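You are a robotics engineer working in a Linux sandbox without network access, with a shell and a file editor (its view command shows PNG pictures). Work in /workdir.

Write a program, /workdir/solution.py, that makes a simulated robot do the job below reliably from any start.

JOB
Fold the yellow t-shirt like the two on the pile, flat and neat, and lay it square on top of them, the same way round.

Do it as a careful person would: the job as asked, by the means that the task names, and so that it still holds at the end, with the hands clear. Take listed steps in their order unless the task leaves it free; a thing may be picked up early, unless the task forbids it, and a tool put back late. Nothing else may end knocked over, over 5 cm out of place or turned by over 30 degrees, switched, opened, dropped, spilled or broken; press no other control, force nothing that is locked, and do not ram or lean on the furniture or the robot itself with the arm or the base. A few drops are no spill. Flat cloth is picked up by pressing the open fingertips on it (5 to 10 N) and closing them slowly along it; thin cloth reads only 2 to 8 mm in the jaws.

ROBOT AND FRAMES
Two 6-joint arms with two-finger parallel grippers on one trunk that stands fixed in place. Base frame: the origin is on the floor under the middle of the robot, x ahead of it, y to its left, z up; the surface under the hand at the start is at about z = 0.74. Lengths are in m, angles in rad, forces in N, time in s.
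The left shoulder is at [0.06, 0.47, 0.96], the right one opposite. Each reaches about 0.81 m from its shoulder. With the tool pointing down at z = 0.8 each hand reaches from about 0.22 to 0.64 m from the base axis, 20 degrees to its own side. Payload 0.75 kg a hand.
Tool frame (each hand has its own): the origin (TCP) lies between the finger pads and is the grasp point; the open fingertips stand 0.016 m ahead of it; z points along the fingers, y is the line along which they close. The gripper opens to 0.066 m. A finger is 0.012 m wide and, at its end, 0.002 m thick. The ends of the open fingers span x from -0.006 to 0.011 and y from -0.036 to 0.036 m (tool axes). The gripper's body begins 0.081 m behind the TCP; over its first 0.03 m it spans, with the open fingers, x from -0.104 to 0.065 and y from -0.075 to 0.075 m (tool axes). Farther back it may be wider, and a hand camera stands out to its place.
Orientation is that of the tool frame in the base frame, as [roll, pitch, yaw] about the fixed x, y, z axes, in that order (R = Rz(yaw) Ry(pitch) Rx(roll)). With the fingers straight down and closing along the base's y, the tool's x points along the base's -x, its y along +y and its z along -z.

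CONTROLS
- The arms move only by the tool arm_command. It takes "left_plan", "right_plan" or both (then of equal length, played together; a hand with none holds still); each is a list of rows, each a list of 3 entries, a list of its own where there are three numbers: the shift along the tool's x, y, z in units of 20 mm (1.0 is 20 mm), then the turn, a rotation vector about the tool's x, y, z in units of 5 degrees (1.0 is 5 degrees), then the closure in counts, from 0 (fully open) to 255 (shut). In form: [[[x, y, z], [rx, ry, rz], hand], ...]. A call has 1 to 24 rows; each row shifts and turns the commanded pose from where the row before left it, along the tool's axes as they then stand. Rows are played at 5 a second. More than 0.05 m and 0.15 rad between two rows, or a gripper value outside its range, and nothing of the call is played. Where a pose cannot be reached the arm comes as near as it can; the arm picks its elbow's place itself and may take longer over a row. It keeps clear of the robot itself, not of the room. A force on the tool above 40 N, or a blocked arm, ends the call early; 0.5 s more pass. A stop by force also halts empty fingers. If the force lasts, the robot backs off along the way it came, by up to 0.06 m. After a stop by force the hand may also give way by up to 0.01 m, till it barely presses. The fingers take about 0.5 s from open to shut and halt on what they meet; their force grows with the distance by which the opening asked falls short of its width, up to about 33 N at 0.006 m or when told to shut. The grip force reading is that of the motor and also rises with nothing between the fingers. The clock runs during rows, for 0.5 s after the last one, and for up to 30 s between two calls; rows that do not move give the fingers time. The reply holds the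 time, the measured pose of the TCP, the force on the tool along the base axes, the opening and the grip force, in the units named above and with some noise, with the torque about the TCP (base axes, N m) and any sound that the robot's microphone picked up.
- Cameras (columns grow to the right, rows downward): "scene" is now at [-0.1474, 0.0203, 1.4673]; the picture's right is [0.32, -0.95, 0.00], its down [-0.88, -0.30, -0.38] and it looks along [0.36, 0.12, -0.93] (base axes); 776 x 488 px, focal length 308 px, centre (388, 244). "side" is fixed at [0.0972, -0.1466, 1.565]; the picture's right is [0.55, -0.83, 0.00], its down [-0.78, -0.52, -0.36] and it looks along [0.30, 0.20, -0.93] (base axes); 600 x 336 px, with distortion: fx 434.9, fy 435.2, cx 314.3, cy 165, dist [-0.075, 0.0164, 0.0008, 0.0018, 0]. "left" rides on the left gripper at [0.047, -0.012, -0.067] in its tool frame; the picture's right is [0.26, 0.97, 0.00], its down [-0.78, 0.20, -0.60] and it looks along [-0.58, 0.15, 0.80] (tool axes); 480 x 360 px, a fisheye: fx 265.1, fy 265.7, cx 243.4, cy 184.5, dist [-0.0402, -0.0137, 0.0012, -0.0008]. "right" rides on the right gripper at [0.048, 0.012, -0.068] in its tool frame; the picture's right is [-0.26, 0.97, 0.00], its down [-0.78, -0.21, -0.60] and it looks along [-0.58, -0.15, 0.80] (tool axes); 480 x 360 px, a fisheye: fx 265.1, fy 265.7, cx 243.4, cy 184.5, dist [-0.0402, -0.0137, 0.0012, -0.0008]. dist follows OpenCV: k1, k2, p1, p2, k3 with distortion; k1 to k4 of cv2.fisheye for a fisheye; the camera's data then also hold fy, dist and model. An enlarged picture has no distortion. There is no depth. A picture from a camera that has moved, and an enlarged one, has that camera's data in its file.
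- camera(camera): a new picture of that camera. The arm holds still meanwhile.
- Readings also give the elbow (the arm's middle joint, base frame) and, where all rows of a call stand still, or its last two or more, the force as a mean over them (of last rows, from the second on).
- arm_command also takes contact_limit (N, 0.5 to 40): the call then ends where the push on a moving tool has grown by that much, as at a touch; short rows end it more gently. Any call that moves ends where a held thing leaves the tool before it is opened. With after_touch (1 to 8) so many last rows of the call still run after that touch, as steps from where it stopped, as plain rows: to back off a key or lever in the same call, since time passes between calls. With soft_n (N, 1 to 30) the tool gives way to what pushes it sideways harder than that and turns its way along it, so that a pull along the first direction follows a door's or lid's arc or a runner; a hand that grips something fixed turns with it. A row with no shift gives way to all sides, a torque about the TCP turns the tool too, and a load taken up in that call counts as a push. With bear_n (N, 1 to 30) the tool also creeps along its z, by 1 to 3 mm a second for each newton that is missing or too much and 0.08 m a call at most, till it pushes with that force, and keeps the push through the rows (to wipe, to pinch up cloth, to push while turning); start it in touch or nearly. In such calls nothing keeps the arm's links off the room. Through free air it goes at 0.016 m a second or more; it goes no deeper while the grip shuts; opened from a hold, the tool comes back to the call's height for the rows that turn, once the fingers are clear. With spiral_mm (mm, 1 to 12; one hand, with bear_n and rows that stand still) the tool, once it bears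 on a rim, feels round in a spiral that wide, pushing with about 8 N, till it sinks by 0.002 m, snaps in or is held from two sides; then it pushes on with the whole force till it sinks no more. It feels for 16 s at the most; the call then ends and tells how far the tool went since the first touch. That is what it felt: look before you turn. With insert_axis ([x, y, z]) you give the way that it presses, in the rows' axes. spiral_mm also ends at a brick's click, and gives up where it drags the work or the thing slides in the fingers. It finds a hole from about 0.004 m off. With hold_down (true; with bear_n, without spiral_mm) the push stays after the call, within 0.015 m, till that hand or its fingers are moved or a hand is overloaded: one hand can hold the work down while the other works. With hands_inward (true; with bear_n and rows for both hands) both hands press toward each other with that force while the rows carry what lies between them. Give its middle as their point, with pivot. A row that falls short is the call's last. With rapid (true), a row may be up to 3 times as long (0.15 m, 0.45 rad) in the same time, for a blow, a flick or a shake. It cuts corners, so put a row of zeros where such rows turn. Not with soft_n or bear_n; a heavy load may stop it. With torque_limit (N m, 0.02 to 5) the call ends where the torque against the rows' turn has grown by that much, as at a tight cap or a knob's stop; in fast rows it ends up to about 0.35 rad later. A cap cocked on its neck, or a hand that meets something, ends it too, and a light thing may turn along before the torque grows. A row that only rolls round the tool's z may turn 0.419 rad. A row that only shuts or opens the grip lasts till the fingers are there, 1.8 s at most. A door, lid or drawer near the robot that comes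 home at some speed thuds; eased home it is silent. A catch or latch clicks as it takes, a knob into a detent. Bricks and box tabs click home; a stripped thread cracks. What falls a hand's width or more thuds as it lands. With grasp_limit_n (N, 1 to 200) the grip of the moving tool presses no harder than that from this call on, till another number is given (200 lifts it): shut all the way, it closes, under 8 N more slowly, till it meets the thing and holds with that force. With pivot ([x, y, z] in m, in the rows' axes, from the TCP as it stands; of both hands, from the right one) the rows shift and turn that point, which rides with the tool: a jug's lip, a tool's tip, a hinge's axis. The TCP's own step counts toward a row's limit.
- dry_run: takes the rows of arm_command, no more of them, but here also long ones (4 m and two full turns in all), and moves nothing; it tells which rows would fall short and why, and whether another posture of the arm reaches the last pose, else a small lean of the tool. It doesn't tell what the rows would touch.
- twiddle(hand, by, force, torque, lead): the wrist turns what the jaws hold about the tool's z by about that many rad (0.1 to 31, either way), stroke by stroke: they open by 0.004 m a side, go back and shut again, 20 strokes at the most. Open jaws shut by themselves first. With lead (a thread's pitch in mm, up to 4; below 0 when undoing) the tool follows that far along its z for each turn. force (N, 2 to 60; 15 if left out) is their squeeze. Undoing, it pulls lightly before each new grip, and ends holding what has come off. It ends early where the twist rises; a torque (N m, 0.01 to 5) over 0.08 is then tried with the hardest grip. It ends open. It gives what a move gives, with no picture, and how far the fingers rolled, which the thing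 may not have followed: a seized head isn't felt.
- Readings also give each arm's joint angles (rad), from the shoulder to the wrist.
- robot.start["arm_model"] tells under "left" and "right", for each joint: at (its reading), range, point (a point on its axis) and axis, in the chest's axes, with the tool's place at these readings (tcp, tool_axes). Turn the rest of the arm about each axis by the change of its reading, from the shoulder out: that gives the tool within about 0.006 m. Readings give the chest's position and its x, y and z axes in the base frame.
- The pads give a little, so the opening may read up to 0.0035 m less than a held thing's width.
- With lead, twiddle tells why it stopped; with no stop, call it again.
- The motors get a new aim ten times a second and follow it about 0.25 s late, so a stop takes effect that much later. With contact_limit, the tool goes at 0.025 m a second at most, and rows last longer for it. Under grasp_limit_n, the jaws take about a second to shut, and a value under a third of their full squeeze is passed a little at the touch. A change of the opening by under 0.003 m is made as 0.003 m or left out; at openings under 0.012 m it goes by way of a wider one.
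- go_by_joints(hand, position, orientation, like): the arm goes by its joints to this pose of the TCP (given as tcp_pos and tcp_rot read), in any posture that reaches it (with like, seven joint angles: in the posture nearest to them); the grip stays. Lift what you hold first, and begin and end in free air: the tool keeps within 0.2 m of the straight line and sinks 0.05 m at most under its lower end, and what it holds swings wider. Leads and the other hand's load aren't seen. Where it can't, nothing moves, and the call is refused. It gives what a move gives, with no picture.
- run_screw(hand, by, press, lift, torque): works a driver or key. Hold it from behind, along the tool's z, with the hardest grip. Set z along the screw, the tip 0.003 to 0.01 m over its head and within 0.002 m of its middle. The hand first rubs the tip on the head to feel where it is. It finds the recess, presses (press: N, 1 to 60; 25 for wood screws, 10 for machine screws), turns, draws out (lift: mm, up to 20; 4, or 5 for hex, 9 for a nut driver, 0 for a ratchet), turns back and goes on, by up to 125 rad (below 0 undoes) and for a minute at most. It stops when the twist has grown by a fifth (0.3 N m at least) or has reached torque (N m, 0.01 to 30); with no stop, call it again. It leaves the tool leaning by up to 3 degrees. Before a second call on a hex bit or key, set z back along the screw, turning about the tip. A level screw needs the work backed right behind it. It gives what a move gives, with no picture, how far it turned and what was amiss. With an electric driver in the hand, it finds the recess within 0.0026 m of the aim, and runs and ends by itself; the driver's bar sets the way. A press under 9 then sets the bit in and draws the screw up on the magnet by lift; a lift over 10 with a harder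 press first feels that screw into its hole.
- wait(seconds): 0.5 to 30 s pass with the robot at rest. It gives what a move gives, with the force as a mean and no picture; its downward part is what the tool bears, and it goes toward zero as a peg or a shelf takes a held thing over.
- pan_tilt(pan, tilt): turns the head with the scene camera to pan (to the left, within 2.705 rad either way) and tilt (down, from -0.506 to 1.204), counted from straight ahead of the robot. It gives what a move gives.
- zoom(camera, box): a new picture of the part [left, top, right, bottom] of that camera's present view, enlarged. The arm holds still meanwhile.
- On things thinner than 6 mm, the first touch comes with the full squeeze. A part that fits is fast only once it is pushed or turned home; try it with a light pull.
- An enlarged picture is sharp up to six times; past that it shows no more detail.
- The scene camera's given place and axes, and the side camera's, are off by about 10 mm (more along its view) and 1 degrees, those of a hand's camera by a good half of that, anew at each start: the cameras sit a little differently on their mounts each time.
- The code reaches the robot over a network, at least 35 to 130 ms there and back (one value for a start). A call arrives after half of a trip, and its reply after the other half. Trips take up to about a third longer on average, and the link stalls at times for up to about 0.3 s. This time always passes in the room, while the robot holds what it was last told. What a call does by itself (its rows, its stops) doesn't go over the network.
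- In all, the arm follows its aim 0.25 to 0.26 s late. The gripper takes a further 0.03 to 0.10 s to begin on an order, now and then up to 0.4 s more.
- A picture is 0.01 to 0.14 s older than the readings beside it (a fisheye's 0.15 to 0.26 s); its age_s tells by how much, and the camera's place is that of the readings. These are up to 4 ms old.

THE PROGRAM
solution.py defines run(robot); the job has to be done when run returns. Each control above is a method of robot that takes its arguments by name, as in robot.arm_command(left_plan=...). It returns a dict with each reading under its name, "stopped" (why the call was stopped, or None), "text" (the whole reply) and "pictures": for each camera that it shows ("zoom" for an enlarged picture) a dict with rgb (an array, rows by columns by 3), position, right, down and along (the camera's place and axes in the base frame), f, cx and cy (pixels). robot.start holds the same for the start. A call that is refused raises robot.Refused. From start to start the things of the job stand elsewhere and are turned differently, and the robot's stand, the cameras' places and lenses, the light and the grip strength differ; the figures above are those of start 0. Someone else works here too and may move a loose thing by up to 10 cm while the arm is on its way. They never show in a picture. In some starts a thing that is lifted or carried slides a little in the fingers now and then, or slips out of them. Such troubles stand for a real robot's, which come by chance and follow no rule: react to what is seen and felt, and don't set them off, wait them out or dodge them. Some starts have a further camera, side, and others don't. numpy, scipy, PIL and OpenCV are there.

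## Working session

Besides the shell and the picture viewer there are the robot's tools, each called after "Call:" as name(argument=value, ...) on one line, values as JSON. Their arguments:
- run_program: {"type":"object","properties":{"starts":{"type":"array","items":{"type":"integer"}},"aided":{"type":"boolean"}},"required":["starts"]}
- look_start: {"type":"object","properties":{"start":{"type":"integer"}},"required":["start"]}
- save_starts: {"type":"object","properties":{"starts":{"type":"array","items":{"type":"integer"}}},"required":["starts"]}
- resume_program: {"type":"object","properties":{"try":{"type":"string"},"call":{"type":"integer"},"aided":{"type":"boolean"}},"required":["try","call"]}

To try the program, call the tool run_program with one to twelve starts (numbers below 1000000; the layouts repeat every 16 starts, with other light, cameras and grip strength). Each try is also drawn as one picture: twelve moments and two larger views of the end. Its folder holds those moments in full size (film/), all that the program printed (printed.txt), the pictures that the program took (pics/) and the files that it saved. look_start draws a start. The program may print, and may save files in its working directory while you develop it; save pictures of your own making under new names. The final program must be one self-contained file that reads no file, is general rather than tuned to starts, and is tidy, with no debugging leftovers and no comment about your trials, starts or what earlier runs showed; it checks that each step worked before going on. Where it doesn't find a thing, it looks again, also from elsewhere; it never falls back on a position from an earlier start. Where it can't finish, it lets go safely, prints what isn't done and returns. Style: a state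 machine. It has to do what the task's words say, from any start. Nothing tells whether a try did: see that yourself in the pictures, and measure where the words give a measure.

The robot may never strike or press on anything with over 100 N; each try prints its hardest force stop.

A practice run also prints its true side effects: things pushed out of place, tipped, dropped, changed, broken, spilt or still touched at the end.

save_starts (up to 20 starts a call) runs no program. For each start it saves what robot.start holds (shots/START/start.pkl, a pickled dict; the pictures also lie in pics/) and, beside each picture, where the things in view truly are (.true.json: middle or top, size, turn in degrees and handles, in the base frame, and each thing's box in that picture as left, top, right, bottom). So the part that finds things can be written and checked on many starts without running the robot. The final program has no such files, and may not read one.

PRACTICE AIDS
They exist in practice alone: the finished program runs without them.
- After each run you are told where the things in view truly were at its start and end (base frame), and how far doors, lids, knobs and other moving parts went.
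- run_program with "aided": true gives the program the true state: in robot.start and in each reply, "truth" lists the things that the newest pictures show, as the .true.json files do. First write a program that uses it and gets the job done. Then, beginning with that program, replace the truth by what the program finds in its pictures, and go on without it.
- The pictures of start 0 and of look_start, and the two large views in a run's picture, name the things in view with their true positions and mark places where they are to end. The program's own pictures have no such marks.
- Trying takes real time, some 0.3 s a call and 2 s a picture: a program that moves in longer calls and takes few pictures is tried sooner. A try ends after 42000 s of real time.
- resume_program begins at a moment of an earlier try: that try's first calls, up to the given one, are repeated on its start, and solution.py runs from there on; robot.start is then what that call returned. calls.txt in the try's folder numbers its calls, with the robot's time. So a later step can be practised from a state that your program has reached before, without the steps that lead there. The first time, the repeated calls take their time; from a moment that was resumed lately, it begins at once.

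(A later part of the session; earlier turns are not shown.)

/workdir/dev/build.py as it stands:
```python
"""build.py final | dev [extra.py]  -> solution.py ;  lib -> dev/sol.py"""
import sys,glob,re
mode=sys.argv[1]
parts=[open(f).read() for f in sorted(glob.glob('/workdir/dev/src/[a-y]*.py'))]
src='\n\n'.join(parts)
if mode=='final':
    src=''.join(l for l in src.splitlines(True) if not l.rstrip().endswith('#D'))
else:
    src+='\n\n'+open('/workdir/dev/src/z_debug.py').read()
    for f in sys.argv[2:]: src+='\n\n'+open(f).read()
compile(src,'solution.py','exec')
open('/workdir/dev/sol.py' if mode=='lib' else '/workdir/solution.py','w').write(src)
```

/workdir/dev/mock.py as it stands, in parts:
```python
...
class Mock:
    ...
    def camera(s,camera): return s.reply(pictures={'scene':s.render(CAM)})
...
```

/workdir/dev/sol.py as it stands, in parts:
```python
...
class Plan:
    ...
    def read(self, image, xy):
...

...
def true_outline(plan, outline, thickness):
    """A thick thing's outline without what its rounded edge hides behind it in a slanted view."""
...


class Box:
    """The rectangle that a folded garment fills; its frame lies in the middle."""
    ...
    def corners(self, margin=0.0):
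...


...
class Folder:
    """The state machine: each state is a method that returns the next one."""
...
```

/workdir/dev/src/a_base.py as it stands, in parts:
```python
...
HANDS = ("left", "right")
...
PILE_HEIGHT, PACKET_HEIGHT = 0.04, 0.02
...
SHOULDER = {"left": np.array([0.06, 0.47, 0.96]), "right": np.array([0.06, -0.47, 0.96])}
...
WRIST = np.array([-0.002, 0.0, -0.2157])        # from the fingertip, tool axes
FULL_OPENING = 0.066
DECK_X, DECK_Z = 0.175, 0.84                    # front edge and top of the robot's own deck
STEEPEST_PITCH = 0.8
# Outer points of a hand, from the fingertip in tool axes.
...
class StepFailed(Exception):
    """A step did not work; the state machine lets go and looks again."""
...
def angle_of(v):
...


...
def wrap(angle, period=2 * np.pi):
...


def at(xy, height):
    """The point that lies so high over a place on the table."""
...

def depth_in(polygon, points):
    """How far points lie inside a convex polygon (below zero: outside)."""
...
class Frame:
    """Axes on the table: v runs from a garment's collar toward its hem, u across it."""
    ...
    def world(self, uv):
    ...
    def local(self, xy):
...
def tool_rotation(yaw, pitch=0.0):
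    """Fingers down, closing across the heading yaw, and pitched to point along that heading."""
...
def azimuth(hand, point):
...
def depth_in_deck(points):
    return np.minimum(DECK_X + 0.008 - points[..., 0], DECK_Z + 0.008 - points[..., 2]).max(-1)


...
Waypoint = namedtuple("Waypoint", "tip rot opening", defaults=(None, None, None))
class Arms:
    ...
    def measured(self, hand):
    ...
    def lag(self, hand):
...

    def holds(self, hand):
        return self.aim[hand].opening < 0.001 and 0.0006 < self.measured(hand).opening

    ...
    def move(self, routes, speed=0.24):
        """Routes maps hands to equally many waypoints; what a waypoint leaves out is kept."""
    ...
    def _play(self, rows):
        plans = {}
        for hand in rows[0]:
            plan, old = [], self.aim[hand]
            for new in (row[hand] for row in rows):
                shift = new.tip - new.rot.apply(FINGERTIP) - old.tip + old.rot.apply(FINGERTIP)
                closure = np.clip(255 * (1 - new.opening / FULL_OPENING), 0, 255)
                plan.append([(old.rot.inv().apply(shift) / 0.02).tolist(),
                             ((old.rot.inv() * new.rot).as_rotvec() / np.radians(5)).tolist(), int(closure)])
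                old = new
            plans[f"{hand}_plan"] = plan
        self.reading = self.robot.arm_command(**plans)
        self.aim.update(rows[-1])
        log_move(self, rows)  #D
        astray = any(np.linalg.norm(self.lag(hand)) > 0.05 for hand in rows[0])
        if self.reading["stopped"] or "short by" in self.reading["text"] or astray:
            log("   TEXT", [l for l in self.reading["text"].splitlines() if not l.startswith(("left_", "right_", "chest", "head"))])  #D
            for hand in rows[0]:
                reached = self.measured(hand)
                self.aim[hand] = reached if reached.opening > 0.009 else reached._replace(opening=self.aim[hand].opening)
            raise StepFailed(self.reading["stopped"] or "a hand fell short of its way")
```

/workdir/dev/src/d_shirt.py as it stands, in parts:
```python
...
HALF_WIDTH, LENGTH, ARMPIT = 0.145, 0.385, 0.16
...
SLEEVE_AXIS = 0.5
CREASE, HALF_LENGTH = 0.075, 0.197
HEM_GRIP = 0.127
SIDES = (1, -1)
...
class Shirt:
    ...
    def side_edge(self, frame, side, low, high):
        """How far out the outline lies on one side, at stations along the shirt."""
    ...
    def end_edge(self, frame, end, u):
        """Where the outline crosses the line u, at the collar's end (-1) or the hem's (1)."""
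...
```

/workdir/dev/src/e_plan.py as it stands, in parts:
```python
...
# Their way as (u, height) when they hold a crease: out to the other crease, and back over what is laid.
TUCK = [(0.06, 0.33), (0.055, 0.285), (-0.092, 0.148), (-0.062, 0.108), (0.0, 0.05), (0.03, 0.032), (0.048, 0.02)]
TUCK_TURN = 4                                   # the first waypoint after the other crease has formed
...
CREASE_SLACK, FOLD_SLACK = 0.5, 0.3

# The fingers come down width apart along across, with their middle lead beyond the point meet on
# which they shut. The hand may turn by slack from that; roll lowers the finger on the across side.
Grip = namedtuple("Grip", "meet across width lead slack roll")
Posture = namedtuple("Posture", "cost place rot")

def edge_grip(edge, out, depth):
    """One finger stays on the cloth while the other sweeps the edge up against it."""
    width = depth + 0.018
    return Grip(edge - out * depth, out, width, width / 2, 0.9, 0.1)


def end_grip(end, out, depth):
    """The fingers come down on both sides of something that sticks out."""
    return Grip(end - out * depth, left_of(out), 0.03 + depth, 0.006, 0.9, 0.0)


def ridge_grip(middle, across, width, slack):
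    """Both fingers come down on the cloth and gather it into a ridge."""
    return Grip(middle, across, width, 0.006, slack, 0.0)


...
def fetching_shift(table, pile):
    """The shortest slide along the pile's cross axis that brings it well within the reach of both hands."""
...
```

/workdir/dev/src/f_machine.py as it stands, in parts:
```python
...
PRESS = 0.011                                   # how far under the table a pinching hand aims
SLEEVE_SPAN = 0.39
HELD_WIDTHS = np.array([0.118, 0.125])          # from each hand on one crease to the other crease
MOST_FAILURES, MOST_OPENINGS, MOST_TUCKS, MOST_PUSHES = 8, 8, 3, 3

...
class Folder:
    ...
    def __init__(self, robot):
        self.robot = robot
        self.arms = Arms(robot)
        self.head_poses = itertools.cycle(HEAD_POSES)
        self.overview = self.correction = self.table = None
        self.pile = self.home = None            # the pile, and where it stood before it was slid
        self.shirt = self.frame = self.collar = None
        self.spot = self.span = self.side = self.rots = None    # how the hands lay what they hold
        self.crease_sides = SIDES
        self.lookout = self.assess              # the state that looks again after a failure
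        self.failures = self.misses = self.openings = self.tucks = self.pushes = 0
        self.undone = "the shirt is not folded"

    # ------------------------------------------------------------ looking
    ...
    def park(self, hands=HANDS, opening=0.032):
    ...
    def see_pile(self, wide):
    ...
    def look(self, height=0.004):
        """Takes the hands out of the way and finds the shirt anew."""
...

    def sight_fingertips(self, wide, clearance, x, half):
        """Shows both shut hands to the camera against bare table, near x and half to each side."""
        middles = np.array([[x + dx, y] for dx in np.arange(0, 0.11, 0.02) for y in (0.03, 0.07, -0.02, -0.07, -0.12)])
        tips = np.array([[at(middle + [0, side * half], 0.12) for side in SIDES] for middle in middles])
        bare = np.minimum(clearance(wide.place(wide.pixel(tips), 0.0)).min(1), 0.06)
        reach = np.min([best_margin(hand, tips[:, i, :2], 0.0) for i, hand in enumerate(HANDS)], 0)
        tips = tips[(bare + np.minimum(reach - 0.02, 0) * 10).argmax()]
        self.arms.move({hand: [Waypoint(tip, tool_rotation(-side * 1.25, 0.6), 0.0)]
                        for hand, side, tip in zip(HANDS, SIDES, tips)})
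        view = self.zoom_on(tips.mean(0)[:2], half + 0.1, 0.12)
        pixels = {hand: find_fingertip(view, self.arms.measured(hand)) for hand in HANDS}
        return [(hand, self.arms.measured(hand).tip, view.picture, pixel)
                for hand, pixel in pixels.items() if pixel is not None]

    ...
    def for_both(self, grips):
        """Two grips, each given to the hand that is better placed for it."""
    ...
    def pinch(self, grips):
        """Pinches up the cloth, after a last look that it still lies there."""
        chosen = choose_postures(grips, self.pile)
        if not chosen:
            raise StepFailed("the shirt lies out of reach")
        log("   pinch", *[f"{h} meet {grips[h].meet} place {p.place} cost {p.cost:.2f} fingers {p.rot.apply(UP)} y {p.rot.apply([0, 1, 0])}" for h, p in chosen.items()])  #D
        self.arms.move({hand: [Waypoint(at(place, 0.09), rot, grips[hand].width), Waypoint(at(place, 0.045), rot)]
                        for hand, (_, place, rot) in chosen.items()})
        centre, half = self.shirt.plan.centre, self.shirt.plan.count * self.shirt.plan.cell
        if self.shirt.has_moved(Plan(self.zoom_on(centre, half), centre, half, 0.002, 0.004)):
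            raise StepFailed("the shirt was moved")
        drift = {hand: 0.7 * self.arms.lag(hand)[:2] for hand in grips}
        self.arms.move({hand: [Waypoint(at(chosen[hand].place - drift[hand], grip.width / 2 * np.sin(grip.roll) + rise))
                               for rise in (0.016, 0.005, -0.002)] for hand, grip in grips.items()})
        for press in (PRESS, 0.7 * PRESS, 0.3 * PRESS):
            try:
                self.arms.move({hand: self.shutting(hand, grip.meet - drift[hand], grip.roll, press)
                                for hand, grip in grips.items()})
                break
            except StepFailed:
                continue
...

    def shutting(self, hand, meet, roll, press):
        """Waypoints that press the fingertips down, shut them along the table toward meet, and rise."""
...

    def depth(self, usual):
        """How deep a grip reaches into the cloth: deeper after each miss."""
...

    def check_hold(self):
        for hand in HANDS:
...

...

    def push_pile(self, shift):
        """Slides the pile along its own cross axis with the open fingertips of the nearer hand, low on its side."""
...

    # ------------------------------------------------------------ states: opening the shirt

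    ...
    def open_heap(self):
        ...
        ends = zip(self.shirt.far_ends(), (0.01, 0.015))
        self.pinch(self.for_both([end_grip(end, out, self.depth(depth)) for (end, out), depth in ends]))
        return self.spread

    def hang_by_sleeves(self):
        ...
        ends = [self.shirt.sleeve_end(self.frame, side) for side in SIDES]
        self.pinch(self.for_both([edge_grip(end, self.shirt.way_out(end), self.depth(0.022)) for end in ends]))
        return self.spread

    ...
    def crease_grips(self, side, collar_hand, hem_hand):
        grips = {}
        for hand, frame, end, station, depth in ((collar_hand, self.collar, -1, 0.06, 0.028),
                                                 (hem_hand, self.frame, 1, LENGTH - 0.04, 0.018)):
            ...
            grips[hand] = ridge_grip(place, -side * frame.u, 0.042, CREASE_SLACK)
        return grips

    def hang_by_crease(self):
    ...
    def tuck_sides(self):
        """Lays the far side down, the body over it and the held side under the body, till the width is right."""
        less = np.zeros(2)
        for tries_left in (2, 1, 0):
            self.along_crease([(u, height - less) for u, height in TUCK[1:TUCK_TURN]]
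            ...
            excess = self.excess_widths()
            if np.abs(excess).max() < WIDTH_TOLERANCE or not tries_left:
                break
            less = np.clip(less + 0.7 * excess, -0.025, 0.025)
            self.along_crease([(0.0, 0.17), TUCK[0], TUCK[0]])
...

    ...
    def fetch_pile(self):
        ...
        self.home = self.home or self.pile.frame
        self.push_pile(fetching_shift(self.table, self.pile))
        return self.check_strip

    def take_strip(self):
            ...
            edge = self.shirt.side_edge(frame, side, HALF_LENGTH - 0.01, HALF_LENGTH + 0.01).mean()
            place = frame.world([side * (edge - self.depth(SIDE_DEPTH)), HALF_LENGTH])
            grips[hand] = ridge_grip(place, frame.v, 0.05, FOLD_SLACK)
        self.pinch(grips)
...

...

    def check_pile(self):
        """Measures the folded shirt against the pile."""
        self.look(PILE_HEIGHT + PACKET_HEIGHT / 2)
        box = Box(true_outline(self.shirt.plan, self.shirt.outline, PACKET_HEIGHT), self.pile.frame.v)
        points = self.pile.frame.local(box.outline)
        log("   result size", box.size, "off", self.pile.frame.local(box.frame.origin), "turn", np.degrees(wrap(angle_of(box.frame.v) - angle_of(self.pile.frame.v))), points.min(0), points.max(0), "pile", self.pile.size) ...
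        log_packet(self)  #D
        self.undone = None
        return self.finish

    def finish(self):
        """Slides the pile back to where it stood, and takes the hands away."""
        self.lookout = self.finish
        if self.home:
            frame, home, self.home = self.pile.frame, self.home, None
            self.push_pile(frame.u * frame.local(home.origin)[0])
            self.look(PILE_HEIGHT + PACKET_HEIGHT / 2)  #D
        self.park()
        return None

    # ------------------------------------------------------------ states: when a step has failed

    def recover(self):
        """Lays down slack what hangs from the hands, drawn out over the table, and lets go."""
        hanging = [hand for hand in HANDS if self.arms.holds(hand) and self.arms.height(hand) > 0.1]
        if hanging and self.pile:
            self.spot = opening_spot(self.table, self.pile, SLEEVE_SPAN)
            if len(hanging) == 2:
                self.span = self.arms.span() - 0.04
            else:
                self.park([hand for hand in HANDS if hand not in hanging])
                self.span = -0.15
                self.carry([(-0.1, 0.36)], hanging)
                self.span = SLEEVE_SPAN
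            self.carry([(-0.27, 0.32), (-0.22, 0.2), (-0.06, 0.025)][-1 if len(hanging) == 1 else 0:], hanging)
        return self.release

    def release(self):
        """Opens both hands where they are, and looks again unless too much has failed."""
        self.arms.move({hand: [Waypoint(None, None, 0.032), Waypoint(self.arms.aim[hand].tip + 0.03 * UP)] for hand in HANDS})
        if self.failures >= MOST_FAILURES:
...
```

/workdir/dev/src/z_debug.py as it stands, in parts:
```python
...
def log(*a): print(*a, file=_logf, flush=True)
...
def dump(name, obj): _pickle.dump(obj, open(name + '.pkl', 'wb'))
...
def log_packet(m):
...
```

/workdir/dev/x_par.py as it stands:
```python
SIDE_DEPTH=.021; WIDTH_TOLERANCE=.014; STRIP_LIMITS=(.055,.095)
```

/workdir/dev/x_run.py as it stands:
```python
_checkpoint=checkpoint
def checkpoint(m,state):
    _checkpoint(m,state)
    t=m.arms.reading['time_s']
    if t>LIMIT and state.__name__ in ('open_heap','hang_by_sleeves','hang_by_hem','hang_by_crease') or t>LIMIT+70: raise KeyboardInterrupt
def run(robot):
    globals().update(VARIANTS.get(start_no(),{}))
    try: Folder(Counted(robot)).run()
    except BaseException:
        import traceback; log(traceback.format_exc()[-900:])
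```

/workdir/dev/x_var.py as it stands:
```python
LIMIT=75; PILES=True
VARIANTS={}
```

```bash
cd /workdir; cp -r dev/src dev/src_025; python3 - <<'E'
import re
def sub(f,a,b,n=1):
    p='/workdir/dev/src/'+f; s=open(p).read(); assert s.count(a)>=1,(f,a); open(p,'w').write(s.replace(a,b) if n==0 else s.replace(a,b,n))
# base
sub('a_base.py',"DECK_X + 0.008 - points[..., 0], DECK_Z + 0.008 - points[..., 2]","DECK_X + 0.018 - points[..., 0], DECK_Z + 0.015 - points[..., 2]")
sub('a_base.py',"FULL_OPENING = 0.066\n","FULL_OPENING = 0.066\nANY_CLOTH, FOUR_LAYERS = 0.0006, 0.004          # the least openings at which the shut fingers hold so much\n")
sub('a_base.py','''    def holds(self, hand):
        return self.aim[hand].opening < 0.001 and 0.0006 < self.measured(hand).opening''','''    def holds(self, hand, least=ANY_CLOTH):
        return self.aim[hand].opening < 0.001 and self.measured(hand).opening > least''')
sub('a_base.py','''        astray = any(np.linalg.norm(self.lag(hand)) > 0.05 for hand in rows[0])
        if self.reading["stopped"] or "short by" in self.reading["text"] or astray:
            log("   TEXT", [l for l in self.reading["text"].splitlines() if not l.startswith(("left_", "right_", "chest", "head"))])  #D
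            for hand in rows[0]:
                reached = self.measured(hand)
                self.aim[hand] = reached if reached.opening > 0.009 else reached._replace(opening=self.aim[hand].opening)
            raise StepFailed(self.reading["stopped"] or "a hand fell short of its way")''','''        missing = max(np.linalg.norm(self.lag(hand)) for hand in rows[0])
        if self.reading["stopped"] or "short by" in self.reading["text"] or missing > 0.05:
            log("   TEXT", [l for l in self.reading["text"].splitlines() if not l.startswith(("left", "right_", "right j", "chest", "head")) or "reach" in l])  #D
            for hand in rows[0]:
                reached = self.measured(hand)
                self.aim[hand] = reached if reached.opening > 0.009 else reached._replace(opening=self.aim[hand].opening)
            if self.reading["stopped"] or missing > 0.025:
                raise StepFailed(self.reading["stopped"] or "a hand fell short of its way")''')
# shirt
sub('d_shirt.py',"CREASE, HALF_LENGTH = 0.075, 0.197\n","CREASE, HALF_LENGTH = 0.075, 0.197              # where the long creases start at the shoulders, and the cross fold\n")
# plan
sub('e_plan.py',"TUCK = [(0.06, 0.33), (0.055, 0.285), (-0.092, 0.148), (-0.062, 0.108), (0.0, 0.05), (0.03, 0.032), (0.048, 0.02)]",
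 "TUCK = [(0.06, 0.33), (0.055, 0.293), (-0.095, 0.156), (-0.065, 0.116), (0.005, 0.05), (0.035, 0.032), (0.053, 0.02)]")
sub('e_plan.py','''# The fingers come down width apart along across, with their middle lead beyond the point meet on
# which they shut. The hand may turn by slack from that; roll lowers the finger on the across side.
Grip = namedtuple("Grip", "meet across width lead slack roll")''','''# The fingers come down width apart along across, with their middle lead beyond the point meet on
# which they shut. The hand may turn by slack from that; roll lowers the finger on the across side.
# Where they then hold less than least, they try again one step farther into the cloth.
Grip = namedtuple("Grip", "meet across width lead slack roll step least", defaults=(ANY_CLOTH,))''')
sub('e_plan.py',"width / 2, 0.9, 0.1)","width / 2, 0.9, 0.1, -0.005 * out)")
sub('e_plan.py',"0.03 + depth, 0.006, 0.9, 0.0)","0.03 + depth, 0.006, 0.9, 0.0, -0.007 * out)")
sub('e_plan.py','''def ridge_grip(middle, across, width, slack):
    """Both fingers come down on the cloth and gather it into a ridge."""
    return Grip(middle, across, width, 0.006, slack, 0.0)''','''def crease_grip(middle, across, inward):
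    """Both fingers come down on the cloth and gather a ridge along the shirt."""
    return Grip(middle, across, 0.042, 0.006, CREASE_SLACK, 0.0, 0.008 * inward)


def fold_grip(middle, along, inward):
    """Both fingers come down on the strip and gather a ridge across it, with the side that is tucked under."""
    return Grip(middle, along, 0.052, 0.006, FOLD_SLACK, 0.0, 0.004 * inward, FOUR_LAYERS)''')
# machine
f='f_machine.py'
sub(f,'''HELD_WIDTHS = np.array([0.118, 0.125])          # from each hand on one crease to the other crease
MOST_FAILURES, MOST_OPENINGS, MOST_TUCKS, MOST_PUSHES = 8, 8, 3, 3''','''HEM_FLARE = 0.008                               # how much farther out the creases lie at the hem
HELD_WIDTHS = np.array([0.121, 0.14])           # from each hand on one crease to the other crease
STRIP_LIMITS = (0.052, 0.1)                     # between which a straight strip's edges lie from its middle
SIZE_TOLERANCE, STICKING_TOLERANCE = 0.025, 0.015
MOST_FAILURES, MOST_OPENINGS, MOST_TUCKS, MOST_PUSHES = 8, 8, 3, 3''')
sub(f,"self.failures = self.misses = self.openings","self.failures = self.openings")
s=open('/workdir/dev/src/'+f).read()
a=s.index("        drift = {hand: 0.7 * self.arms.lag"); b=s.index("    def shutting(")
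s=s[:a]+'''        hand_views(self, grips)  #D
        drift = {hand: 0.7 * self.arms.lag(hand)[:2] for hand in grips}
        for retry in range(3):
            shifts = {hand: retry * grip.step - drift[hand] for hand, grip in grips.items()
                      if not self.arms.holds(hand, grip.least)}
            if shifts and retry:
                log("   RETRY", list(shifts))  #D
                self.arms.move({hand: [Waypoint(None, None, grips[hand].width)] for hand in shifts})
            if shifts:
                self.gather({hand: grips[hand]._replace(meet=grips[hand].meet + shift) for hand, shift in shifts.items()},
                            {hand: chosen[hand].place + shift for hand, shift in shifts.items()}, PRESS + 0.002 * retry)
        self.check_hold()

    def gather(self, grips, places, press):
        """Sets the open fingertips down on places and shuts them, more lightly where the force gets too high."""
        self.arms.move({hand: [Waypoint(at(places[hand], grip.width / 2 * np.sin(grip.roll) + rise))
                               for rise in (0.016, 0.005, -0.002)] for hand, grip in grips.items()})
        for share in (1.0, 0.7, 0.3):
            try:
                return self.arms.move({hand: self.shutting(hand, grip.meet, grip.roll, share * press)
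                                       for hand, grip in grips.items()})
            except StepFailed:
                continue
        raise StepFailed("the fingers could not be shut")

'''+s[b:]
a=s.index("    def depth(self, usual)"); b=s.index("    def check_hold(")
s=s[:a]+s[b:]
s=s.replace("end_grip(end, out, self.depth(depth))","end_grip(end, out, depth)").replace("self.depth(0.022)","0.022")
s=s.replace('''        self.pinch(self.for_both([edge_grip(frame.world([side * HEM_GRIP, LENGTH]), frame.v, 0.022)
                                  for side in SIDES]))''','''        self.pinch(self.for_both([edge_grip(frame.world([side * HEM_GRIP, LENGTH]), frame.v, 0.022) for side in SIDES]))''')
a=s.index("        for hand, frame, end, station, depth in"); b=s.index("        return grips\n")
s=s[:a]+'''        for hand, frame, end, station, crease, depth in (
                (collar_hand, self.collar, -1, 0.06, CREASE, 0.028),
                (hem_hand, self.frame, 1, LENGTH - 0.04, CREASE + HEM_FLARE, 0.022)):
            u = side * np.clip(self.shirt.side_edge(frame, side, station, station)[0] - 0.014, 0.055, crease)
            place = frame.world([u, self.shirt.end_edge(frame, end, u) - end * depth])
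            grips[hand] = crease_grip(place, -side * frame.u, -end * frame.v)
'''+s[b:]
s=s.replace("        less = np.zeros(2)\n","        less = np.array([0.0, -HEM_FLARE])\n").replace("< WIDTH_TOLERANCE or","< 0.013 or").replace("-0.025, 0.025)","-0.03, 0.025)")
s=s.replace('''            place = frame.world([side * (edge - self.depth(SIDE_DEPTH)), HALF_LENGTH])
            grips[hand] = ridge_grip(place, frame.v, 0.05, FOLD_SLACK)''','''            grips[hand] = fold_grip(frame.world([side * (edge - 0.023), HALF_LENGTH]), frame.v, -side * frame.u)''')
a=s.index("    def push_pile("); b=s.index("    # ------------------------------------------------------------ states: opening")
s=s[:a]+'''    def push_pile(self, goal):
        """Slides the pile sideways to a goal frame with the open fingertips of the nearer hand, low on its side."""
        frame = self.pile.frame
        side = np.sign(frame.local(goal.origin)[0])
        hand = min(HANDS, key=lambda hand: np.linalg.norm(frame.origin - SHOULDER[hand][:2]))

        def beside(frame, gap, height):
            return at(frame.world([-side * (self.pile.size[0] / 2 + 0.004 + gap), 0.0]), height)

        ahead = azimuth(hand, beside(frame, 0.0, 0.0))
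        halfway = tool_rotation(ahead + wrap(angle_of(side * frame.u) - ahead) / 2, 0.5)
        first, last = (tool_rotation(angle_of(side * each.u), 0.5) for each in (frame, goal))
        self.pushes += 1
        self.arms.move({hand: [Waypoint(beside(frame, 0.05, 0.2), halfway, 0.06), Waypoint(beside(frame, 0.05, 0.11), first),
                               Waypoint(beside(frame, 0.05, 0.02))]})
        self.arms.move({hand: [Waypoint(beside(frame, 0.04, 0.007))] + [Waypoint(beside(goal, 0.0, 0.007), last)] * 2}, 0.08)
        self.arms.move({hand: [Waypoint(beside(goal, 0.04, 0.025)), Waypoint(beside(goal, 0.05, 0.11)),
                               Waypoint(beside(goal, 0.05, 0.2), halfway)]})
        self.pile.frame = goal

'''+s[b:]
s=s.replace("        self.push_pile(fetching_shift(self.table, self.pile))\n","        self.push_pile(Frame(self.pile.frame.origin + fetching_shift(self.table, self.pile), self.pile.frame.v))\n")
a=s.index("    def check_pile("); b=s.index("    # ------------------------------------------------------------ states: when a step")
s=s[:a]+'''    def check_pile(self):
        """Measures the folded shirt against the pile."""
        packet, pile = self.see_packet(), self.pile
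        edges_off = np.abs(pile.frame.local(packet.corners()) - pile.frame.local(pile.corners())).max()
        sticking_out = -depth_in(packet.corners(), packet.outline).min()
        log("   result size", packet.size - pile.size, "off", pile.frame.local(packet.frame.origin), "turn", np.degrees(wrap(angle_of(packet.frame.v) - angle_of(pile.frame.v))).round(), f"edges {edges_off:.3f} out {sticking_out:.3f}")  #D
        log_packet(self)  #D
        self.stacked, self.undone = True, None
        if max(edges_off, np.abs(packet.size - pile.size).max()) > SIZE_TOLERANCE:
            self.undone = "the folded shirt does not lie square on the pile"
        if sticking_out > STICKING_TOLERANCE or not self.shirt.shows_print:
            self.undone = "the shirt on the pile is not folded neatly"
        return self.finish

    def finish(self):
        """Takes the hands away, once the pile stands where it stood."""
        self.lookout = self.finish
        if self.home:
            self.pushes = 0
            return self.return_pile
        self.park()
        return None

    def return_pile(self):
        """Slides the pile back, and again while it is seen beside its place."""
        home, self.home = self.home, None
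        self.push_pile(home)
        if self.stacked:
            self.pile.frame = self.see_packet().frame
        else:
            self.see_pile(self.look())
        across, along = np.abs(self.pile.frame.local(home.origin))
        log("   home", self.pile.frame.local(home.origin), np.degrees(wrap(angle_of(home.v) - angle_of(self.pile.frame.v))))  #D
        if across > max(0.025, along) and self.pushes < MOST_PUSHES:
            self.home = home
            return self.return_pile
        if np.hypot(across, along) > 0.05:
            self.undone = self.undone or "the pile is not back in its place"
        return self.finish

'''+s[b:]
s=s.replace('''    def sight_fingertips(''','''    def see_packet(self):
        """The folded shirt as it lies on the pile."""
        self.look(PILE_HEIGHT + PACKET_HEIGHT / 2)
        return Box(true_outline(self.shirt.plan, self.shirt.outline, PACKET_HEIGHT), self.pile.frame.v)

    def sight_fingertips(''')
s=s.replace('''        self.undone = "the shirt is not folded"\n''','''        self.stacked, self.undone = False, "the shirt is not folded"\n''')
open('/workdir/dev/src/'+f,'w').write(s)
open('/workdir/dev/src/z_debug.py','a').write('''
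def hand_views(m, grips):
    if 'HAND_VIEWS' not in globals(): return
    out = {h: (m.robot.camera(camera=h)['pictures'][h], tuple(m.arms.measured(h)), m.arms.offset[h]) for h in grips}
    dump(f'hv{m.robot.n:03d}', dict(views=out, outline=m.shirt.outline, state=m.state_name))
''')
E
echo "" > dev/x_par.py; echo "LIMIT=80; PILES=True; HAND_VIEWS=True
VARIANTS={}" > dev/x_var.py
python3 dev/build.py lib dev/x_par.py; cat dev/mock.py | head -90; time python3 dev/mock.py 0 1 7 12 2>&1 | tail -20
```

```text
"""kinematic mock: checks row limits, reach and python errors; the shirt is a polygon set by state"""
import sys; sys.path.insert(0,'/workdir/dev')
from off import *
import sol
HALF=np.array([(.025,.004),(.046,0),(.056,.011),(.14,.048),(.215,.1),(.18,.165),(.145,.165),(.145,.385)]); FOLD=np.array([(.025,.009),(.046,0),(.056,.013),(.07,.03),(.075,.385)])
CORN=np.vstack([HALF[:-1],[(.085,.385)]]); MIRROR=int(os.environ.get('MIRROR',0))
def shape(a,b): return np.vstack([a,b[::-1]*[-1,1]])
UPS=np.array([(.025,.009),(.046,0),(.056,.013),(.13,.035),(.215,.04),(.19,.11),(.145,.11),(.145,.31)])
CAM=dict(position=np.array([-.119,0,1.493]),right=np.array([0,-1.,0]),down=np.array([-.7513,0,-.66]),along=np.array([.66,0,-.7513]),f=308.,cx=388.,cy=244.)
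class Mock:
    class Refused(Exception): pass
    def __init__(s,n):
        s.table,s.pile,s.poly=pickle.load(open('layouts.pkl','rb'))[n]; s.h=.004; s.print=None; s.t=0
        s.p={h:np.array([.33,y,1.02]) for h,y in zip(HANDS,(.11,-.15))}; s.R={h:tool_rotation(0) for h in HANDS}; s.o={h:.066 for h in HANDS}; s.start=s.reply(); s.worst=1; s.gap=1; s.hit={}
    def reply(s,**k):
        r=dict(stopped=None,text='',time_s=round(s.t,1),**k)
        for h in HANDS: r.update({h+'_tcp_pos':s.p[h].copy(),h+'_tcp_rot':s.R[h].as_euler('xyz'),h+'_opening':max(s.o[h],.003),h+'_ft_force':[0,0,0]})
        return r
    def pan_tilt(s,**k): return s.reply()
    def wait(s,seconds): return s.reply()
    def arm_command(s,**k):
        plans={h:k[h+'_plan'] for h in HANDS if h+'_plan' in k}; n=len(list(plans.values())[0]); assert n<=24 and all(len(p)==n for p in plans.values()); s.t+=.2*n+.6; m=3 if k.get('rapid') else 1
        for i in range(n):
            for h,p in plans.items():
                d,w,g=p[i]; assert np.linalg.norm(d)*.02<=.05*m and np.linalg.norm(w)*np.radians(5)<=.15*m and 0<=g<=255,(d,w,g)
                s.p[h]=s.p[h]+s.R[h].apply(d)*.02; s.R[h]=s.R[h]*Rotation.from_rotvec(np.array(w)*np.radians(5)); s.o[h]=.066*(1-g/255)
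                s.worst=min(s.worst,reach_margin(h,s.tip(h),s.R[h]))
                H=hand_points(s.tip(h),s.R[h]); box=Box(s.pile,[1,0]).corners()
                for name,d in(('deck',np.minimum(DECK_X-H[:,0],DECK_Z-H[:,2]).max()),('table',(TABLE_Z-H[:,2]).max()),('pile',np.minimum(depth_in(box,H),TABLE_Z+.045-H[:,2]).max())):
                    if d>0: s.hit[name,s.state,h]=round(max(s.hit.get((name,s.state,h),0),d),3)
            s.gap=min(s.gap,hands_gap(*[(s.tip(h),s.R[h]) for h in HANDS]))
        return s.reply()
    def tip(s,h): return s.p[h]+s.R[h].apply(FINGERTIP)
    def render(s,c):
        c=dict(c,rgb=np.full((488,776,3),(70,50,45),np.uint8)); v=View(c)
        def fill(P,col): cv2.fillPoly(c['rgb'],[np.round(v.pixel(P)*16).astype(np.int32)],col,cv2.LINE_AA,4)
        fill([at(p,0) for p in s.table],(200,155,110)); fill([at(p,.03) for p in s.pile],(90,125,175)); B=Box(s.pile,[-1,0]).frame; fill([at(B.world([.04*np.cos(a),-.085+.04*np.sin(a)]),.03) for a in np.linspace(0,np.pi,9)],(70,100,150)); fill([at(p,s.h) for p in s.poly],(215,180,55))
        if s.print is not None: fill([at(s.print+.02*heading(a),s.h) for a in range(6)],(50,60,130))
        for h in HANDS:
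            if s.o[h]<.001 and s.state=='survey': fill(s.tip(h)+s.R[h].apply([[0,0,0],[0,.04,-.07],[0,-.04,-.07]]),(40,40,40))
        return c
    def camera(s,camera): return s.reply(pictures={'scene':s.render(CAM)})
    def zoom(s,camera,box):
        k=min(776/(box[2]-box[0]),488/(box[3]-box[1])); return s.reply(pictures={'zoom':s.render(dict(CAM,f=308*k,cx=388+(388-(box[0]+box[2])/2)*k,cy=244+(244-(box[1]+box[3])/2)*k))})
def play(n):
    r=Mock(n); r.state=None; seq=[]
    def ck(m,state):
        prev,new=r.state,state.__name__; r.state=m.state_name=new; seq.append(new); log('STATE',new,r.t)
        if new=='recover': raise KeyboardInterrupt
        if new=='tuck_sides': m.span=.35
        if prev=='lay_open':
            f=Frame(m.spot.world([0,.06]),-m.spot.v); H=HALF.copy(); H[-1,1]=.27
            r.poly=f.world(shape(H,H)); r.print=None if MIRROR else f.world([0,.08])
        if prev=='hang_by_hem': r.poly=m.spot.world(shape(HALF,HALF)); r.print=m.spot.world([0,.08])
        if prev=='stretch_crease': r.f=m.spot; r.poly=r.f.world(shape(FOLD,FOLD)); r.print=r.f.world([0,.08])
        if new=='fetch_pile': r.pile=r.pile+fetching_shift(m.table,m.pile); print('  shift',fetching_shift(m.table,m.pile))
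        if prev=='lay_on_pile': r.poly=r.pile; r.h=.05; r.print=None
    sol.checkpoint=ck; c=Counted(r)
    try: Folder(c).run()
    except KeyboardInterrupt: pass
    print(n,f't={r.t:.0f} reach {r.worst:.4f} gap {r.gap:.3f}',' '.join(x[:6] for x in seq[5:]),r.hit, np.round(getattr(r,'f',Frame([0,0],[1,0])).origin,2),np.round(getattr(r,'f',Frame([0,0],[1,0])).v,2))
if __name__=='__main__':
    sol.keep=lambda *a,**k:None
    Folder.excess_widths=lambda m:np.zeros(2)
    for a in sys.argv[1:]:
        if '=' in a: k,v=a.split('='); setattr(sol,k,eval(v) if v[0] in 'TF0123456789.' else v)
        else: open('log.txt','a').write(f'=== {a}\n'); play(int(a))
Not done: the shirt on the pile is not folded neatly.
0 t=85 reach 0.0001 gap 0.008 assess hang_b stretc tuck_s check_ take_s lay_on check_ finish {} [0.65 0.1 ] [-1.  0.]
  shift [-0.031  0.111]
Not done: the shirt on the pile is not folded neatly.
1 t=134 reach 0.0000 gap 0.007 assess hang_b stretc tuck_s check_ fetch_ check_ take_s lay_on check_ finish return return return finish {('pile', 'return_pile', 'right'): np.float64(0.012)} [0.65 0.06] [-1.  0.]
  shift [0.021 0.269]
Not done: the shirt on the pile is not folded neatly.
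7 t=146 reach 0.0001 gap 0.007 assess hang_b stretc tuck_s check_ fetch_ check_ take_s lay_on check_ finish return return return finish {('pile', 'return_pile', 'right'): np.float64(0.01)} [0.65 0.07] [-1.  0.]
  shift [-0.01   0.064]
Not done: the shirt on the pile is not folded neatly.
12 t=133 reach 0.0002 gap 0.008 assess hang_b stretc tuck_s check_ fetch_ check_ take_s lay_on check_ finish return return return finish {('pile', 'return_pile', 'right'): np.float64(0.012)} [0.65 0.1 ] [-1.  0.]
real	0m9.997s
user	0m11.812s
sys	0m0.455s
```

```bash
cd /workdir; python3 - <<'E'
p='dev/mock.py'; s=open(p).read()
s=s.replace("r.poly=r.pile; r.h=.05; r.print=None","r.poly=r.pile; r.h=.05; r.print=r.pile.mean(0)")
s=s.replace("r.pile=r.pile+fetching_shift(m.table,m.pile);","r.home=r.pile; r.pile=r.pile+fetching_shift(m.table,m.pile);")
s=s.replace("    sol.checkpoint=ck; c=","""    push=Folder.push_pile
    def pushing(m,goal):
        push(m,goal)
        if r.state=='return_pile': r.pile=r.poly=r.home; r.print=r.pile.mean(0)
    Folder.push_pile=pushing
    sol.checkpoint=ck; c=""").replace("    except KeyboardInterrupt: pass\n","    except KeyboardInterrupt: pass\n    Folder.push_pile=push\n")
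open(p,'w').write(s)
E
python3 dev/mock.py 0 1 2 3 4 5 6 7 8 9 11 12 13 14 15 2>&1 | grep -v "lies folded" | cut -c1-220; python3 dev/build.py dev dev/x_par.py dev/x_var.py dev/x_run.py
```

```text
0 t=85 reach 0.0001 gap 0.008 assess hang_b stretc tuck_s check_ take_s lay_on check_ finish {} [0.65 0.1 ] [-1.  0.]
  shift [-0.031  0.111]
1 t=109 reach 0.0000 gap 0.007 assess hang_b stretc tuck_s check_ fetch_ check_ take_s lay_on check_ finish return finish {('pile', 'return_pile', 'right'): np.float64(0.012)} [0.65 0.06] [-1.  0.]
2 t=90 reach 0.0000 gap 0.003 assess hang_b stretc tuck_s check_ take_s lay_on check_ finish {} [0.67 0.13] [-1.  0.]
3 t=86 reach 0.0000 gap 0.008 assess hang_b stretc tuck_s check_ take_s lay_on check_ finish {} [0.65 0.1 ] [-1.  0.]
4 t=86 reach 0.0000 gap 0.007 assess hang_b stretc tuck_s check_ take_s lay_on check_ finish {('pile', 'open_heap', 'right'): np.float64(0.004)} [0.65 0.1 ] [-1.  0.]
  shift [0.001 0.055]
5 t=107 reach 0.0000 gap 0.007 assess hang_b stretc tuck_s check_ fetch_ check_ take_s lay_on check_ finish return finish {('pile', 'return_pile', 'right'): np.float64(0.012)} [0.65 0.1 ] [-1.  0.]
6 t=86 reach 0.0000 gap 0.007 assess hang_b stretc tuck_s check_ take_s lay_on check_ finish {} [0.65 0.1 ] [-1.  0.]
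  shift [0.021 0.269]
7 t=115 reach 0.0001 gap 0.007 assess hang_b stretc tuck_s check_ fetch_ check_ take_s lay_on check_ finish return finish {('pile', 'return_pile', 'right'): np.float64(0.01)} [0.65 0.07] [-1.  0.]
8 t=87 reach 0.0000 gap 0.007 assess hang_b stretc tuck_s check_ take_s lay_on check_ finish {} [0.65 0.11] [-1.  0.]
9 t=86 reach 0.0000 gap 0.008 assess hang_b stretc tuck_s check_ take_s lay_on check_ finish {('pile', 'open_heap', 'right'): np.float64(0.004)} [0.65 0.1 ] [-1.  0.]
  shift [0.014 0.063]
11 t=107 reach 0.0002 gap 0.008 assess hang_b stretc tuck_s check_ fetch_ check_ take_s lay_on check_ finish return finish {('pile', 'return_pile', 'right'): np.float64(0.012)} [0.65 0.1 ] [-1.  0.]
  shift [-0.01   0.064]
12 t=108 reach 0.0002 gap 0.008 assess hang_b stretc tuck_s check_ fetch_ check_ take_s lay_on check_ finish return finish {('pile', 'return_pile', 'right'): np.float64(0.012)} [0.65 0.1 ] [-1.  0.]
13 t=85 reach 0.0001 gap 0.008 assess hang_b stretc tuck_s check_ take_s lay_on check_ finish {} [0.65 0.1 ] [-1.  0.]
14 t=86 reach 0.0000 gap 0.002 assess hang_b stretc tuck_s check_ take_s lay_on check_ finish {('pile', 'open_heap', 'right'): np.float64(0.013)} [0.65 0.1 ] [-1.  0.]
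15 t=85 reach 0.0000 gap 0.007 assess hang_b stretc tuck_s check_ take_s lay_on check_ finish {('pile', 'open_heap', 'right'): np.float64(0.004)} [0.65 0.12] [-1.  0.]
```

Call:
run_program(starts=[64,66,67,71,72,60,78,79,69,70,73,75], aided=true)

```text
start 64: the program ran to its end; ended at 79 s after 69 calls; force stops 0; side effects: none; picture: runs/026_start64/film.png
truly, at the start (base frame, m): yellow t-shirt middle [0.369, -0.062, 0.763], its own corners (two of the hem, then the upper outer ends) [[0.282, -0.093, 0.742], [0.359, -0.142, 0.755], [0.434, -0.143, 0.752], [0.322, 0.035, 0.741]], the middle of its top edge [0.479, -0.083, 0.755], 24% lying open; folded blue t-shirt middle [0.355, -0.245, 0.77], turned -97.0 degrees; folded red t-shirt middle [0.36, -0.241, 0.75], turned -100.0 degrees
truly, at the end (base frame, m): yellow t-shirt middle [0.349, -0.252, 0.793], its own corners (two of the hem, then the upper outer ends) [[0.447, -0.192, 0.789], [0.403, -0.353, 0.775], [0.407, -0.295, 0.791], [0.387, -0.273, 0.787]], the middle of its top edge [0.447, -0.251, 0.782], 32% lying open; folded blue t-shirt middle [0.355, -0.245, 0.77], turned -97.0 degrees; folded red t-shirt middle [0.36, -0.241, 0.75], turned -100.0 degrees
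Not done: the folded shirt does not lie square on the pile.

start 66: the program ran to its end; ended at 79 s after 67 calls; force stops 0; side effects: none; picture: runs/026_start66/film.png
truly, at the start (base frame, m): yellow t-shirt middle [0.468, 0.116, 0.763], its own corners (two of the hem, then the upper outer ends) [[0.377, 0.11, 0.742], [0.437, 0.041, 0.755], [0.509, 0.02, 0.752], [0.449, 0.222, 0.741]], the middle of its top edge [0.568, 0.065, 0.755], 24% lying open; folded blue t-shirt middle [0.538, -0.18, 0.77], turned -74.0 degrees; folded red t-shirt middle [0.541, -0.17, 0.75], turned -77.0 degrees
truly, at the end (base frame, m): yellow t-shirt middle [0.521, -0.17, 0.793], its own corners (two of the hem, then the upper outer ends) [[0.574, -0.135, 0.786], [0.587, -0.269, 0.792], [0.573, -0.148, 0.799], [0.59, -0.15, 0.783]], the middle of its top edge [0.628, -0.132, 0.781], 33% lying open
Not done: the folded shirt does not lie square on the pile.

start 67: the program ran to its end; ended at 79 s after 68 calls; force stops 0; side effects: none; picture: runs/026_start67/film.png
truly, at the start (base frame, m): yellow t-shirt middle [0.335, 0.007, 0.763], its own corners (two of the hem, then the upper outer ends) [[0.244, 0.0, 0.742], [0.305, -0.068, 0.755], [0.377, -0.089, 0.752], [0.315, 0.112, 0.741]], the middle of its top edge [0.436, -0.042, 0.755], 24% lying open; folded blue t-shirt middle [0.345, -0.295, 0.77], turned -80.0 degrees; folded red t-shirt middle [0.349, -0.286, 0.75], turned -83.0 degrees
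truly, at the end (base frame, m): yellow t-shirt middle [0.336, -0.289, 0.793], its own corners (two of the hem, then the upper outer ends) [[0.401, -0.198, 0.784], [0.412, -0.338, 0.79], [0.407, -0.264, 0.792], [0.386, -0.315, 0.79]], the middle of its top edge [0.428, -0.254, 0.782], 29% lying open; folded blue t-shirt middle [0.345, -0.295, 0.77], turned -80.0 degrees; folded red t-shirt middle [0.349, -0.286, 0.75], turned -83.0 degrees
The shirt lies folded on the pile.

start 71: the program ran to its end; ended at 85 s after 67 calls; force stops 2, the hardest at 50 N; side effects: none; picture: runs/026_start71/film.png
truly, at the start (base frame, m): yellow t-shirt middle [0.396, -0.179, 0.763], its own corners (two of the hem, then the upper outer ends) [[0.31, -0.211, 0.742], [0.388, -0.259, 0.755], [0.463, -0.259, 0.752], [0.348, -0.083, 0.741]], the middle of its top edge [0.507, -0.198, 0.755], 24% lying open; folded blue t-shirt middle [0.415, -0.45, 0.77], turned -96.0 degrees; folded red t-shirt middle [0.42, -0.445, 0.75], turned -99.0 degrees
truly, at the end (base frame, m): yellow t-shirt middle [0.502, -0.01, 0.746], its own corners (two of the hem, then the upper outer ends) [[0.357, 0.159, 0.742], [0.331, -0.136, 0.744], [0.539, -0.234, 0.749], [0.511, 0.174, 0.743]], the middle of its top edge [0.641, -0.022, 0.742], 77% lying open; folded blue t-shirt middle [0.415, -0.45, 0.77], turned -96.0 degrees; folded red t-shirt middle [0.42, -0.445, 0.75], turned -99.0 degrees
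hang_by_crease failed: a hand fell short of its way
release failed: a hand fell short of its way
hang_by_crease failed: a hand fell short of its way
hang_by_crease failed: a hand fell short of its way
release failed: a hand fell short of its way
hang_by_crease failed: a hand fell short of its way
release failed: a hand fell short of its way
assess failed: a hand fell short of its way
Not done: the shirt is not folded.

start 72: the program ran to its end; ended at 90 s after 71 calls; force stops 0; side effects: none; picture: runs/026_start72/film.png
truly, at the start (base frame, m): yellow t-shirt middle [0.36, 0.118, 0.763], its own corners (two of the hem, then the upper outer ends) [[0.277, 0.079, 0.742], [0.359, 0.038, 0.755], [0.434, 0.045, 0.752], [0.302, 0.209, 0.741]], the middle of its top edge [0.472, 0.11, 0.755], 24% lying open; folded blue t-shirt middle [0.418, -0.145, 0.77], turned -108.0 degrees; folded red t-shirt middle [0.422, -0.142, 0.75], turned -111.0 degrees
truly, at the end (base frame, m): yellow t-shirt middle [0.415, -0.143, 0.794], its own corners (two of the hem, then the upper outer ends) [[0.501, -0.123, 0.792], [0.434, -0.264, 0.791], [0.475, -0.126, 0.808], [0.466, -0.161, 0.785]], the middle of its top edge [0.511, -0.186, 0.782], 30% lying open
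Not done: the folded shirt does not lie square on the pile.

start 60: the program ran to its end; ended at 120 s after 90 calls; force stops 0; side effects: none; picture: runs/026_start60/film.png
truly, at the start (base frame, m): yellow t-shirt middle [0.398, 0.009, 0.763], its own corners (two of the hem, then the upper outer ends) [[0.308, 0.024, 0.742], [0.352, -0.057, 0.755], [0.418, -0.093, 0.752], [0.403, 0.117, 0.741]], the middle of its top edge [0.486, -0.062, 0.755], 24% lying open; folded blue t-shirt middle [0.447, -0.284, 0.77], turned -83.0 degrees; folded red t-shirt middle [0.452, -0.275, 0.75], turned -85.0 degrees
truly, at the end (base frame, m): yellow t-shirt middle [0.462, -0.296, 0.792], its own corners (two of the hem, then the upper outer ends) [[0.528, -0.204, 0.761], [0.536, -0.306, 0.783], [0.551, -0.35, 0.78], [0.482, -0.244, 0.792]], the middle of its top edge [0.569, -0.281, 0.806], 34% lying open; folded blue t-shirt middle [0.451, -0.305, 0.77], turned -80.0 degrees; folded red t-shirt middle [0.456, -0.297, 0.75], turned -81.0 degrees
Not done: the folded shirt does not lie square on the pile.

start 78: the program ran to its end; ended at 85 s after 67 calls; force stops 2, the hardest at 44 N; side effects: none; picture: runs/026_start78/film.png
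truly, at the start (base frame, m): yellow t-shirt middle [0.432, -0.044, 0.763], its own corners (two of the hem, then the upper outer ends) [[0.341, -0.05, 0.742], [0.401, -0.119, 0.755], [0.471, -0.138, 0.753], [0.413, 0.062, 0.741]], the middle of its top edge [0.532, -0.094, 0.755], 23% lying open; folded blue t-shirt middle [0.449, -0.237, 0.77], turned -83.0 degrees; folded red t-shirt middle [0.455, -0.228, 0.75], turned -85.0 degrees
truly, at the end (base frame, m): yellow t-shirt middle [0.491, 0.15, 0.747], its own corners (two of the hem, then the upper outer ends) [[0.371, 0.316, 0.743], [0.342, 0.024, 0.745], [0.502, -0.084, 0.754], [0.495, 0.358, 0.742]], the middle of its top edge [0.574, 0.139, 0.742], 59% lying open; folded blue t-shirt middle [0.442, -0.237, 0.77], turned -90.0 degrees; folded red t-shirt middle [0.454, -0.229, 0.75], turned -87.0 degrees
hang_by_sleeves failed: the right hand holds no cloth

start 79: the program ran to its end; ended at 77 s after 68 calls; force stops 0; side effects: none; picture: runs/026_start79/film.png
truly, at the start (base frame, m): yellow t-shirt middle [0.399, 0.098, 0.763], its own corners (two of the hem, then the upper outer ends) [[0.309, 0.112, 0.742], [0.353, 0.031, 0.755], [0.419, -0.005, 0.752], [0.404, 0.205, 0.741]], the middle of its top edge [0.487, 0.027, 0.755], 24% lying open; folded blue t-shirt middle [0.439, -0.136, 0.77], turned -84.0 degrees; folded red t-shirt middle [0.444, -0.128, 0.75], turned -86.0 degrees
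truly, at the end (base frame, m): yellow t-shirt middle [0.4, -0.162, 0.793], its own corners (two of the hem, then the upper outer ends) [[0.479, -0.068, 0.786], [0.474, -0.262, 0.776], [0.462, -0.138, 0.79], [0.422, -0.185, 0.787]], the middle of its top edge [0.502, -0.131, 0.782], 32% lying open
The shirt lies folded on the pile.

start 69: the program ran to its end; ended at 102 s after 81 calls; force stops 0; side effects: none; picture: runs/026_start69/film.png
truly, at the start (base frame, m): yellow t-shirt middle [0.442, 0.005, 0.763], its own corners (two of the hem, then the upper outer ends) [[0.364, -0.043, 0.742], [0.45, -0.075, 0.755], [0.523, -0.06, 0.751], [0.375, 0.089, 0.741]], the middle of its top edge [0.554, 0.009, 0.755], 24% lying open; folded blue t-shirt middle [0.397, -0.277, 0.77], turned -92.0 degrees; folded red t-shirt middle [0.403, -0.272, 0.75], turned -94.0 degrees
truly, at the end (base frame, m): yellow t-shirt middle [0.404, -0.292, 0.792], its own corners (two of the hem, then the upper outer ends) [[0.473, -0.214, 0.786], [0.474, -0.375, 0.773], [0.485, -0.32, 0.788], [0.434, -0.3, 0.786]], the middle of its top edge [0.506, -0.281, 0.778], 33% lying open; folded blue t-shirt middle [0.402, -0.282, 0.77], turned -88.0 degrees; folded red t-shirt middle [0.408, -0.281, 0.75], turned -89.0 degrees
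Not done: the folded shirt does not lie square on the pile.

start 70: the program ran to its end; ended at 80 s after 68 calls; force stops 0; side effects: none; picture: runs/026_start70/film.png
truly, at the start (base frame, m): yellow t-shirt middle [0.414, 0.078, 0.763], its own corners (two of the hem, then the upper outer ends) [[0.341, 0.023, 0.742], [0.429, -0.001, 0.755], [0.501, 0.02, 0.751], [0.341, 0.156, 0.741]], the middle of its top edge [0.526, 0.091, 0.755], 24% lying open; folded blue t-shirt middle [0.403, -0.187, 0.77], turned -103.0 degrees; folded red t-shirt middle [0.407, -0.183, 0.75], turned -106.0 degrees
truly, at the end (base frame, m): yellow t-shirt middle [0.395, -0.186, 0.794], its own corners (two of the hem, then the upper outer ends) [[0.46, -0.172, 0.784], [0.423, -0.264, 0.793], [0.458, -0.169, 0.794], [0.436, -0.193, 0.782]], the middle of its top edge [0.503, -0.203, 0.778], 31% lying open; folded blue t-shirt middle [0.401, -0.189, 0.77], turned -105.0 degrees
The shirt lies folded on the pile.

start 73: the program ran to its end; ended at 94 s after 71 calls; force stops 0; side effects: none; picture: runs/026_start73/film.png
truly, at the start (base frame, m): yellow t-shirt middle [0.379, -0.071, 0.763], its own corners (two of the hem, then the upper outer ends) [[0.293, -0.102, 0.742], [0.37, -0.151, 0.755], [0.445, -0.151, 0.752], [0.331, 0.025, 0.741]], the middle of its top edge [0.489, -0.091, 0.755], 24% lying open; folded blue t-shirt middle [0.375, -0.293, 0.77], turned -79.0 degrees; folded red t-shirt middle [0.379, -0.283, 0.75], turned -81.0 degrees
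truly, at the end (base frame, m): yellow t-shirt middle [0.368, -0.298, 0.795], its own corners (two of the hem, then the upper outer ends) [[0.427, -0.236, 0.785], [0.452, -0.371, 0.783], [0.435, -0.275, 0.788], [0.401, -0.318, 0.798]], the middle of its top edge [0.474, -0.28, 0.78], 29% lying open; folded blue t-shirt middle [0.375, -0.293, 0.77], turned -79.0 degrees; folded red t-shirt middle [0.379, -0.283, 0.75], turned -81.0 degrees
Not done: the folded shirt does not lie square on the pile.

start 75: the program ran to its end; ended at 110 s after 83 calls; force stops 0; side effects: none; picture: runs/026_start75/film.png
truly, at the start (base frame, m): yellow t-shirt middle [0.419, 0.001, 0.763], its own corners (two of the hem, then the upper outer ends) [[0.33, 0.018, 0.742], [0.371, -0.064, 0.755], [0.435, -0.102, 0.752], [0.428, 0.108, 0.741]], the middle of its top edge [0.504, -0.073, 0.755], 24% lying open; folded blue t-shirt middle [0.34, -0.284, 0.77], turned -104.0 degrees; folded red t-shirt middle [0.344, -0.281, 0.75], turned -106.0 degrees
truly, at the end (base frame, m): yellow t-shirt middle [0.342, -0.283, 0.794], its own corners (two of the hem, then the upper outer ends) [[0.428, -0.235, 0.785], [0.392, -0.335, 0.785], [0.409, -0.299, 0.791], [0.392, -0.291, 0.785]], the middle of its top edge [0.444, -0.324, 0.781], 31% lying open; folded blue t-shirt middle [0.348, -0.284, 0.77], turned -104.0 degrees; folded red t-shirt middle [0.352, -0.287, 0.75], turned -105.0 degrees
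The shirt lies folded on the pile.
```

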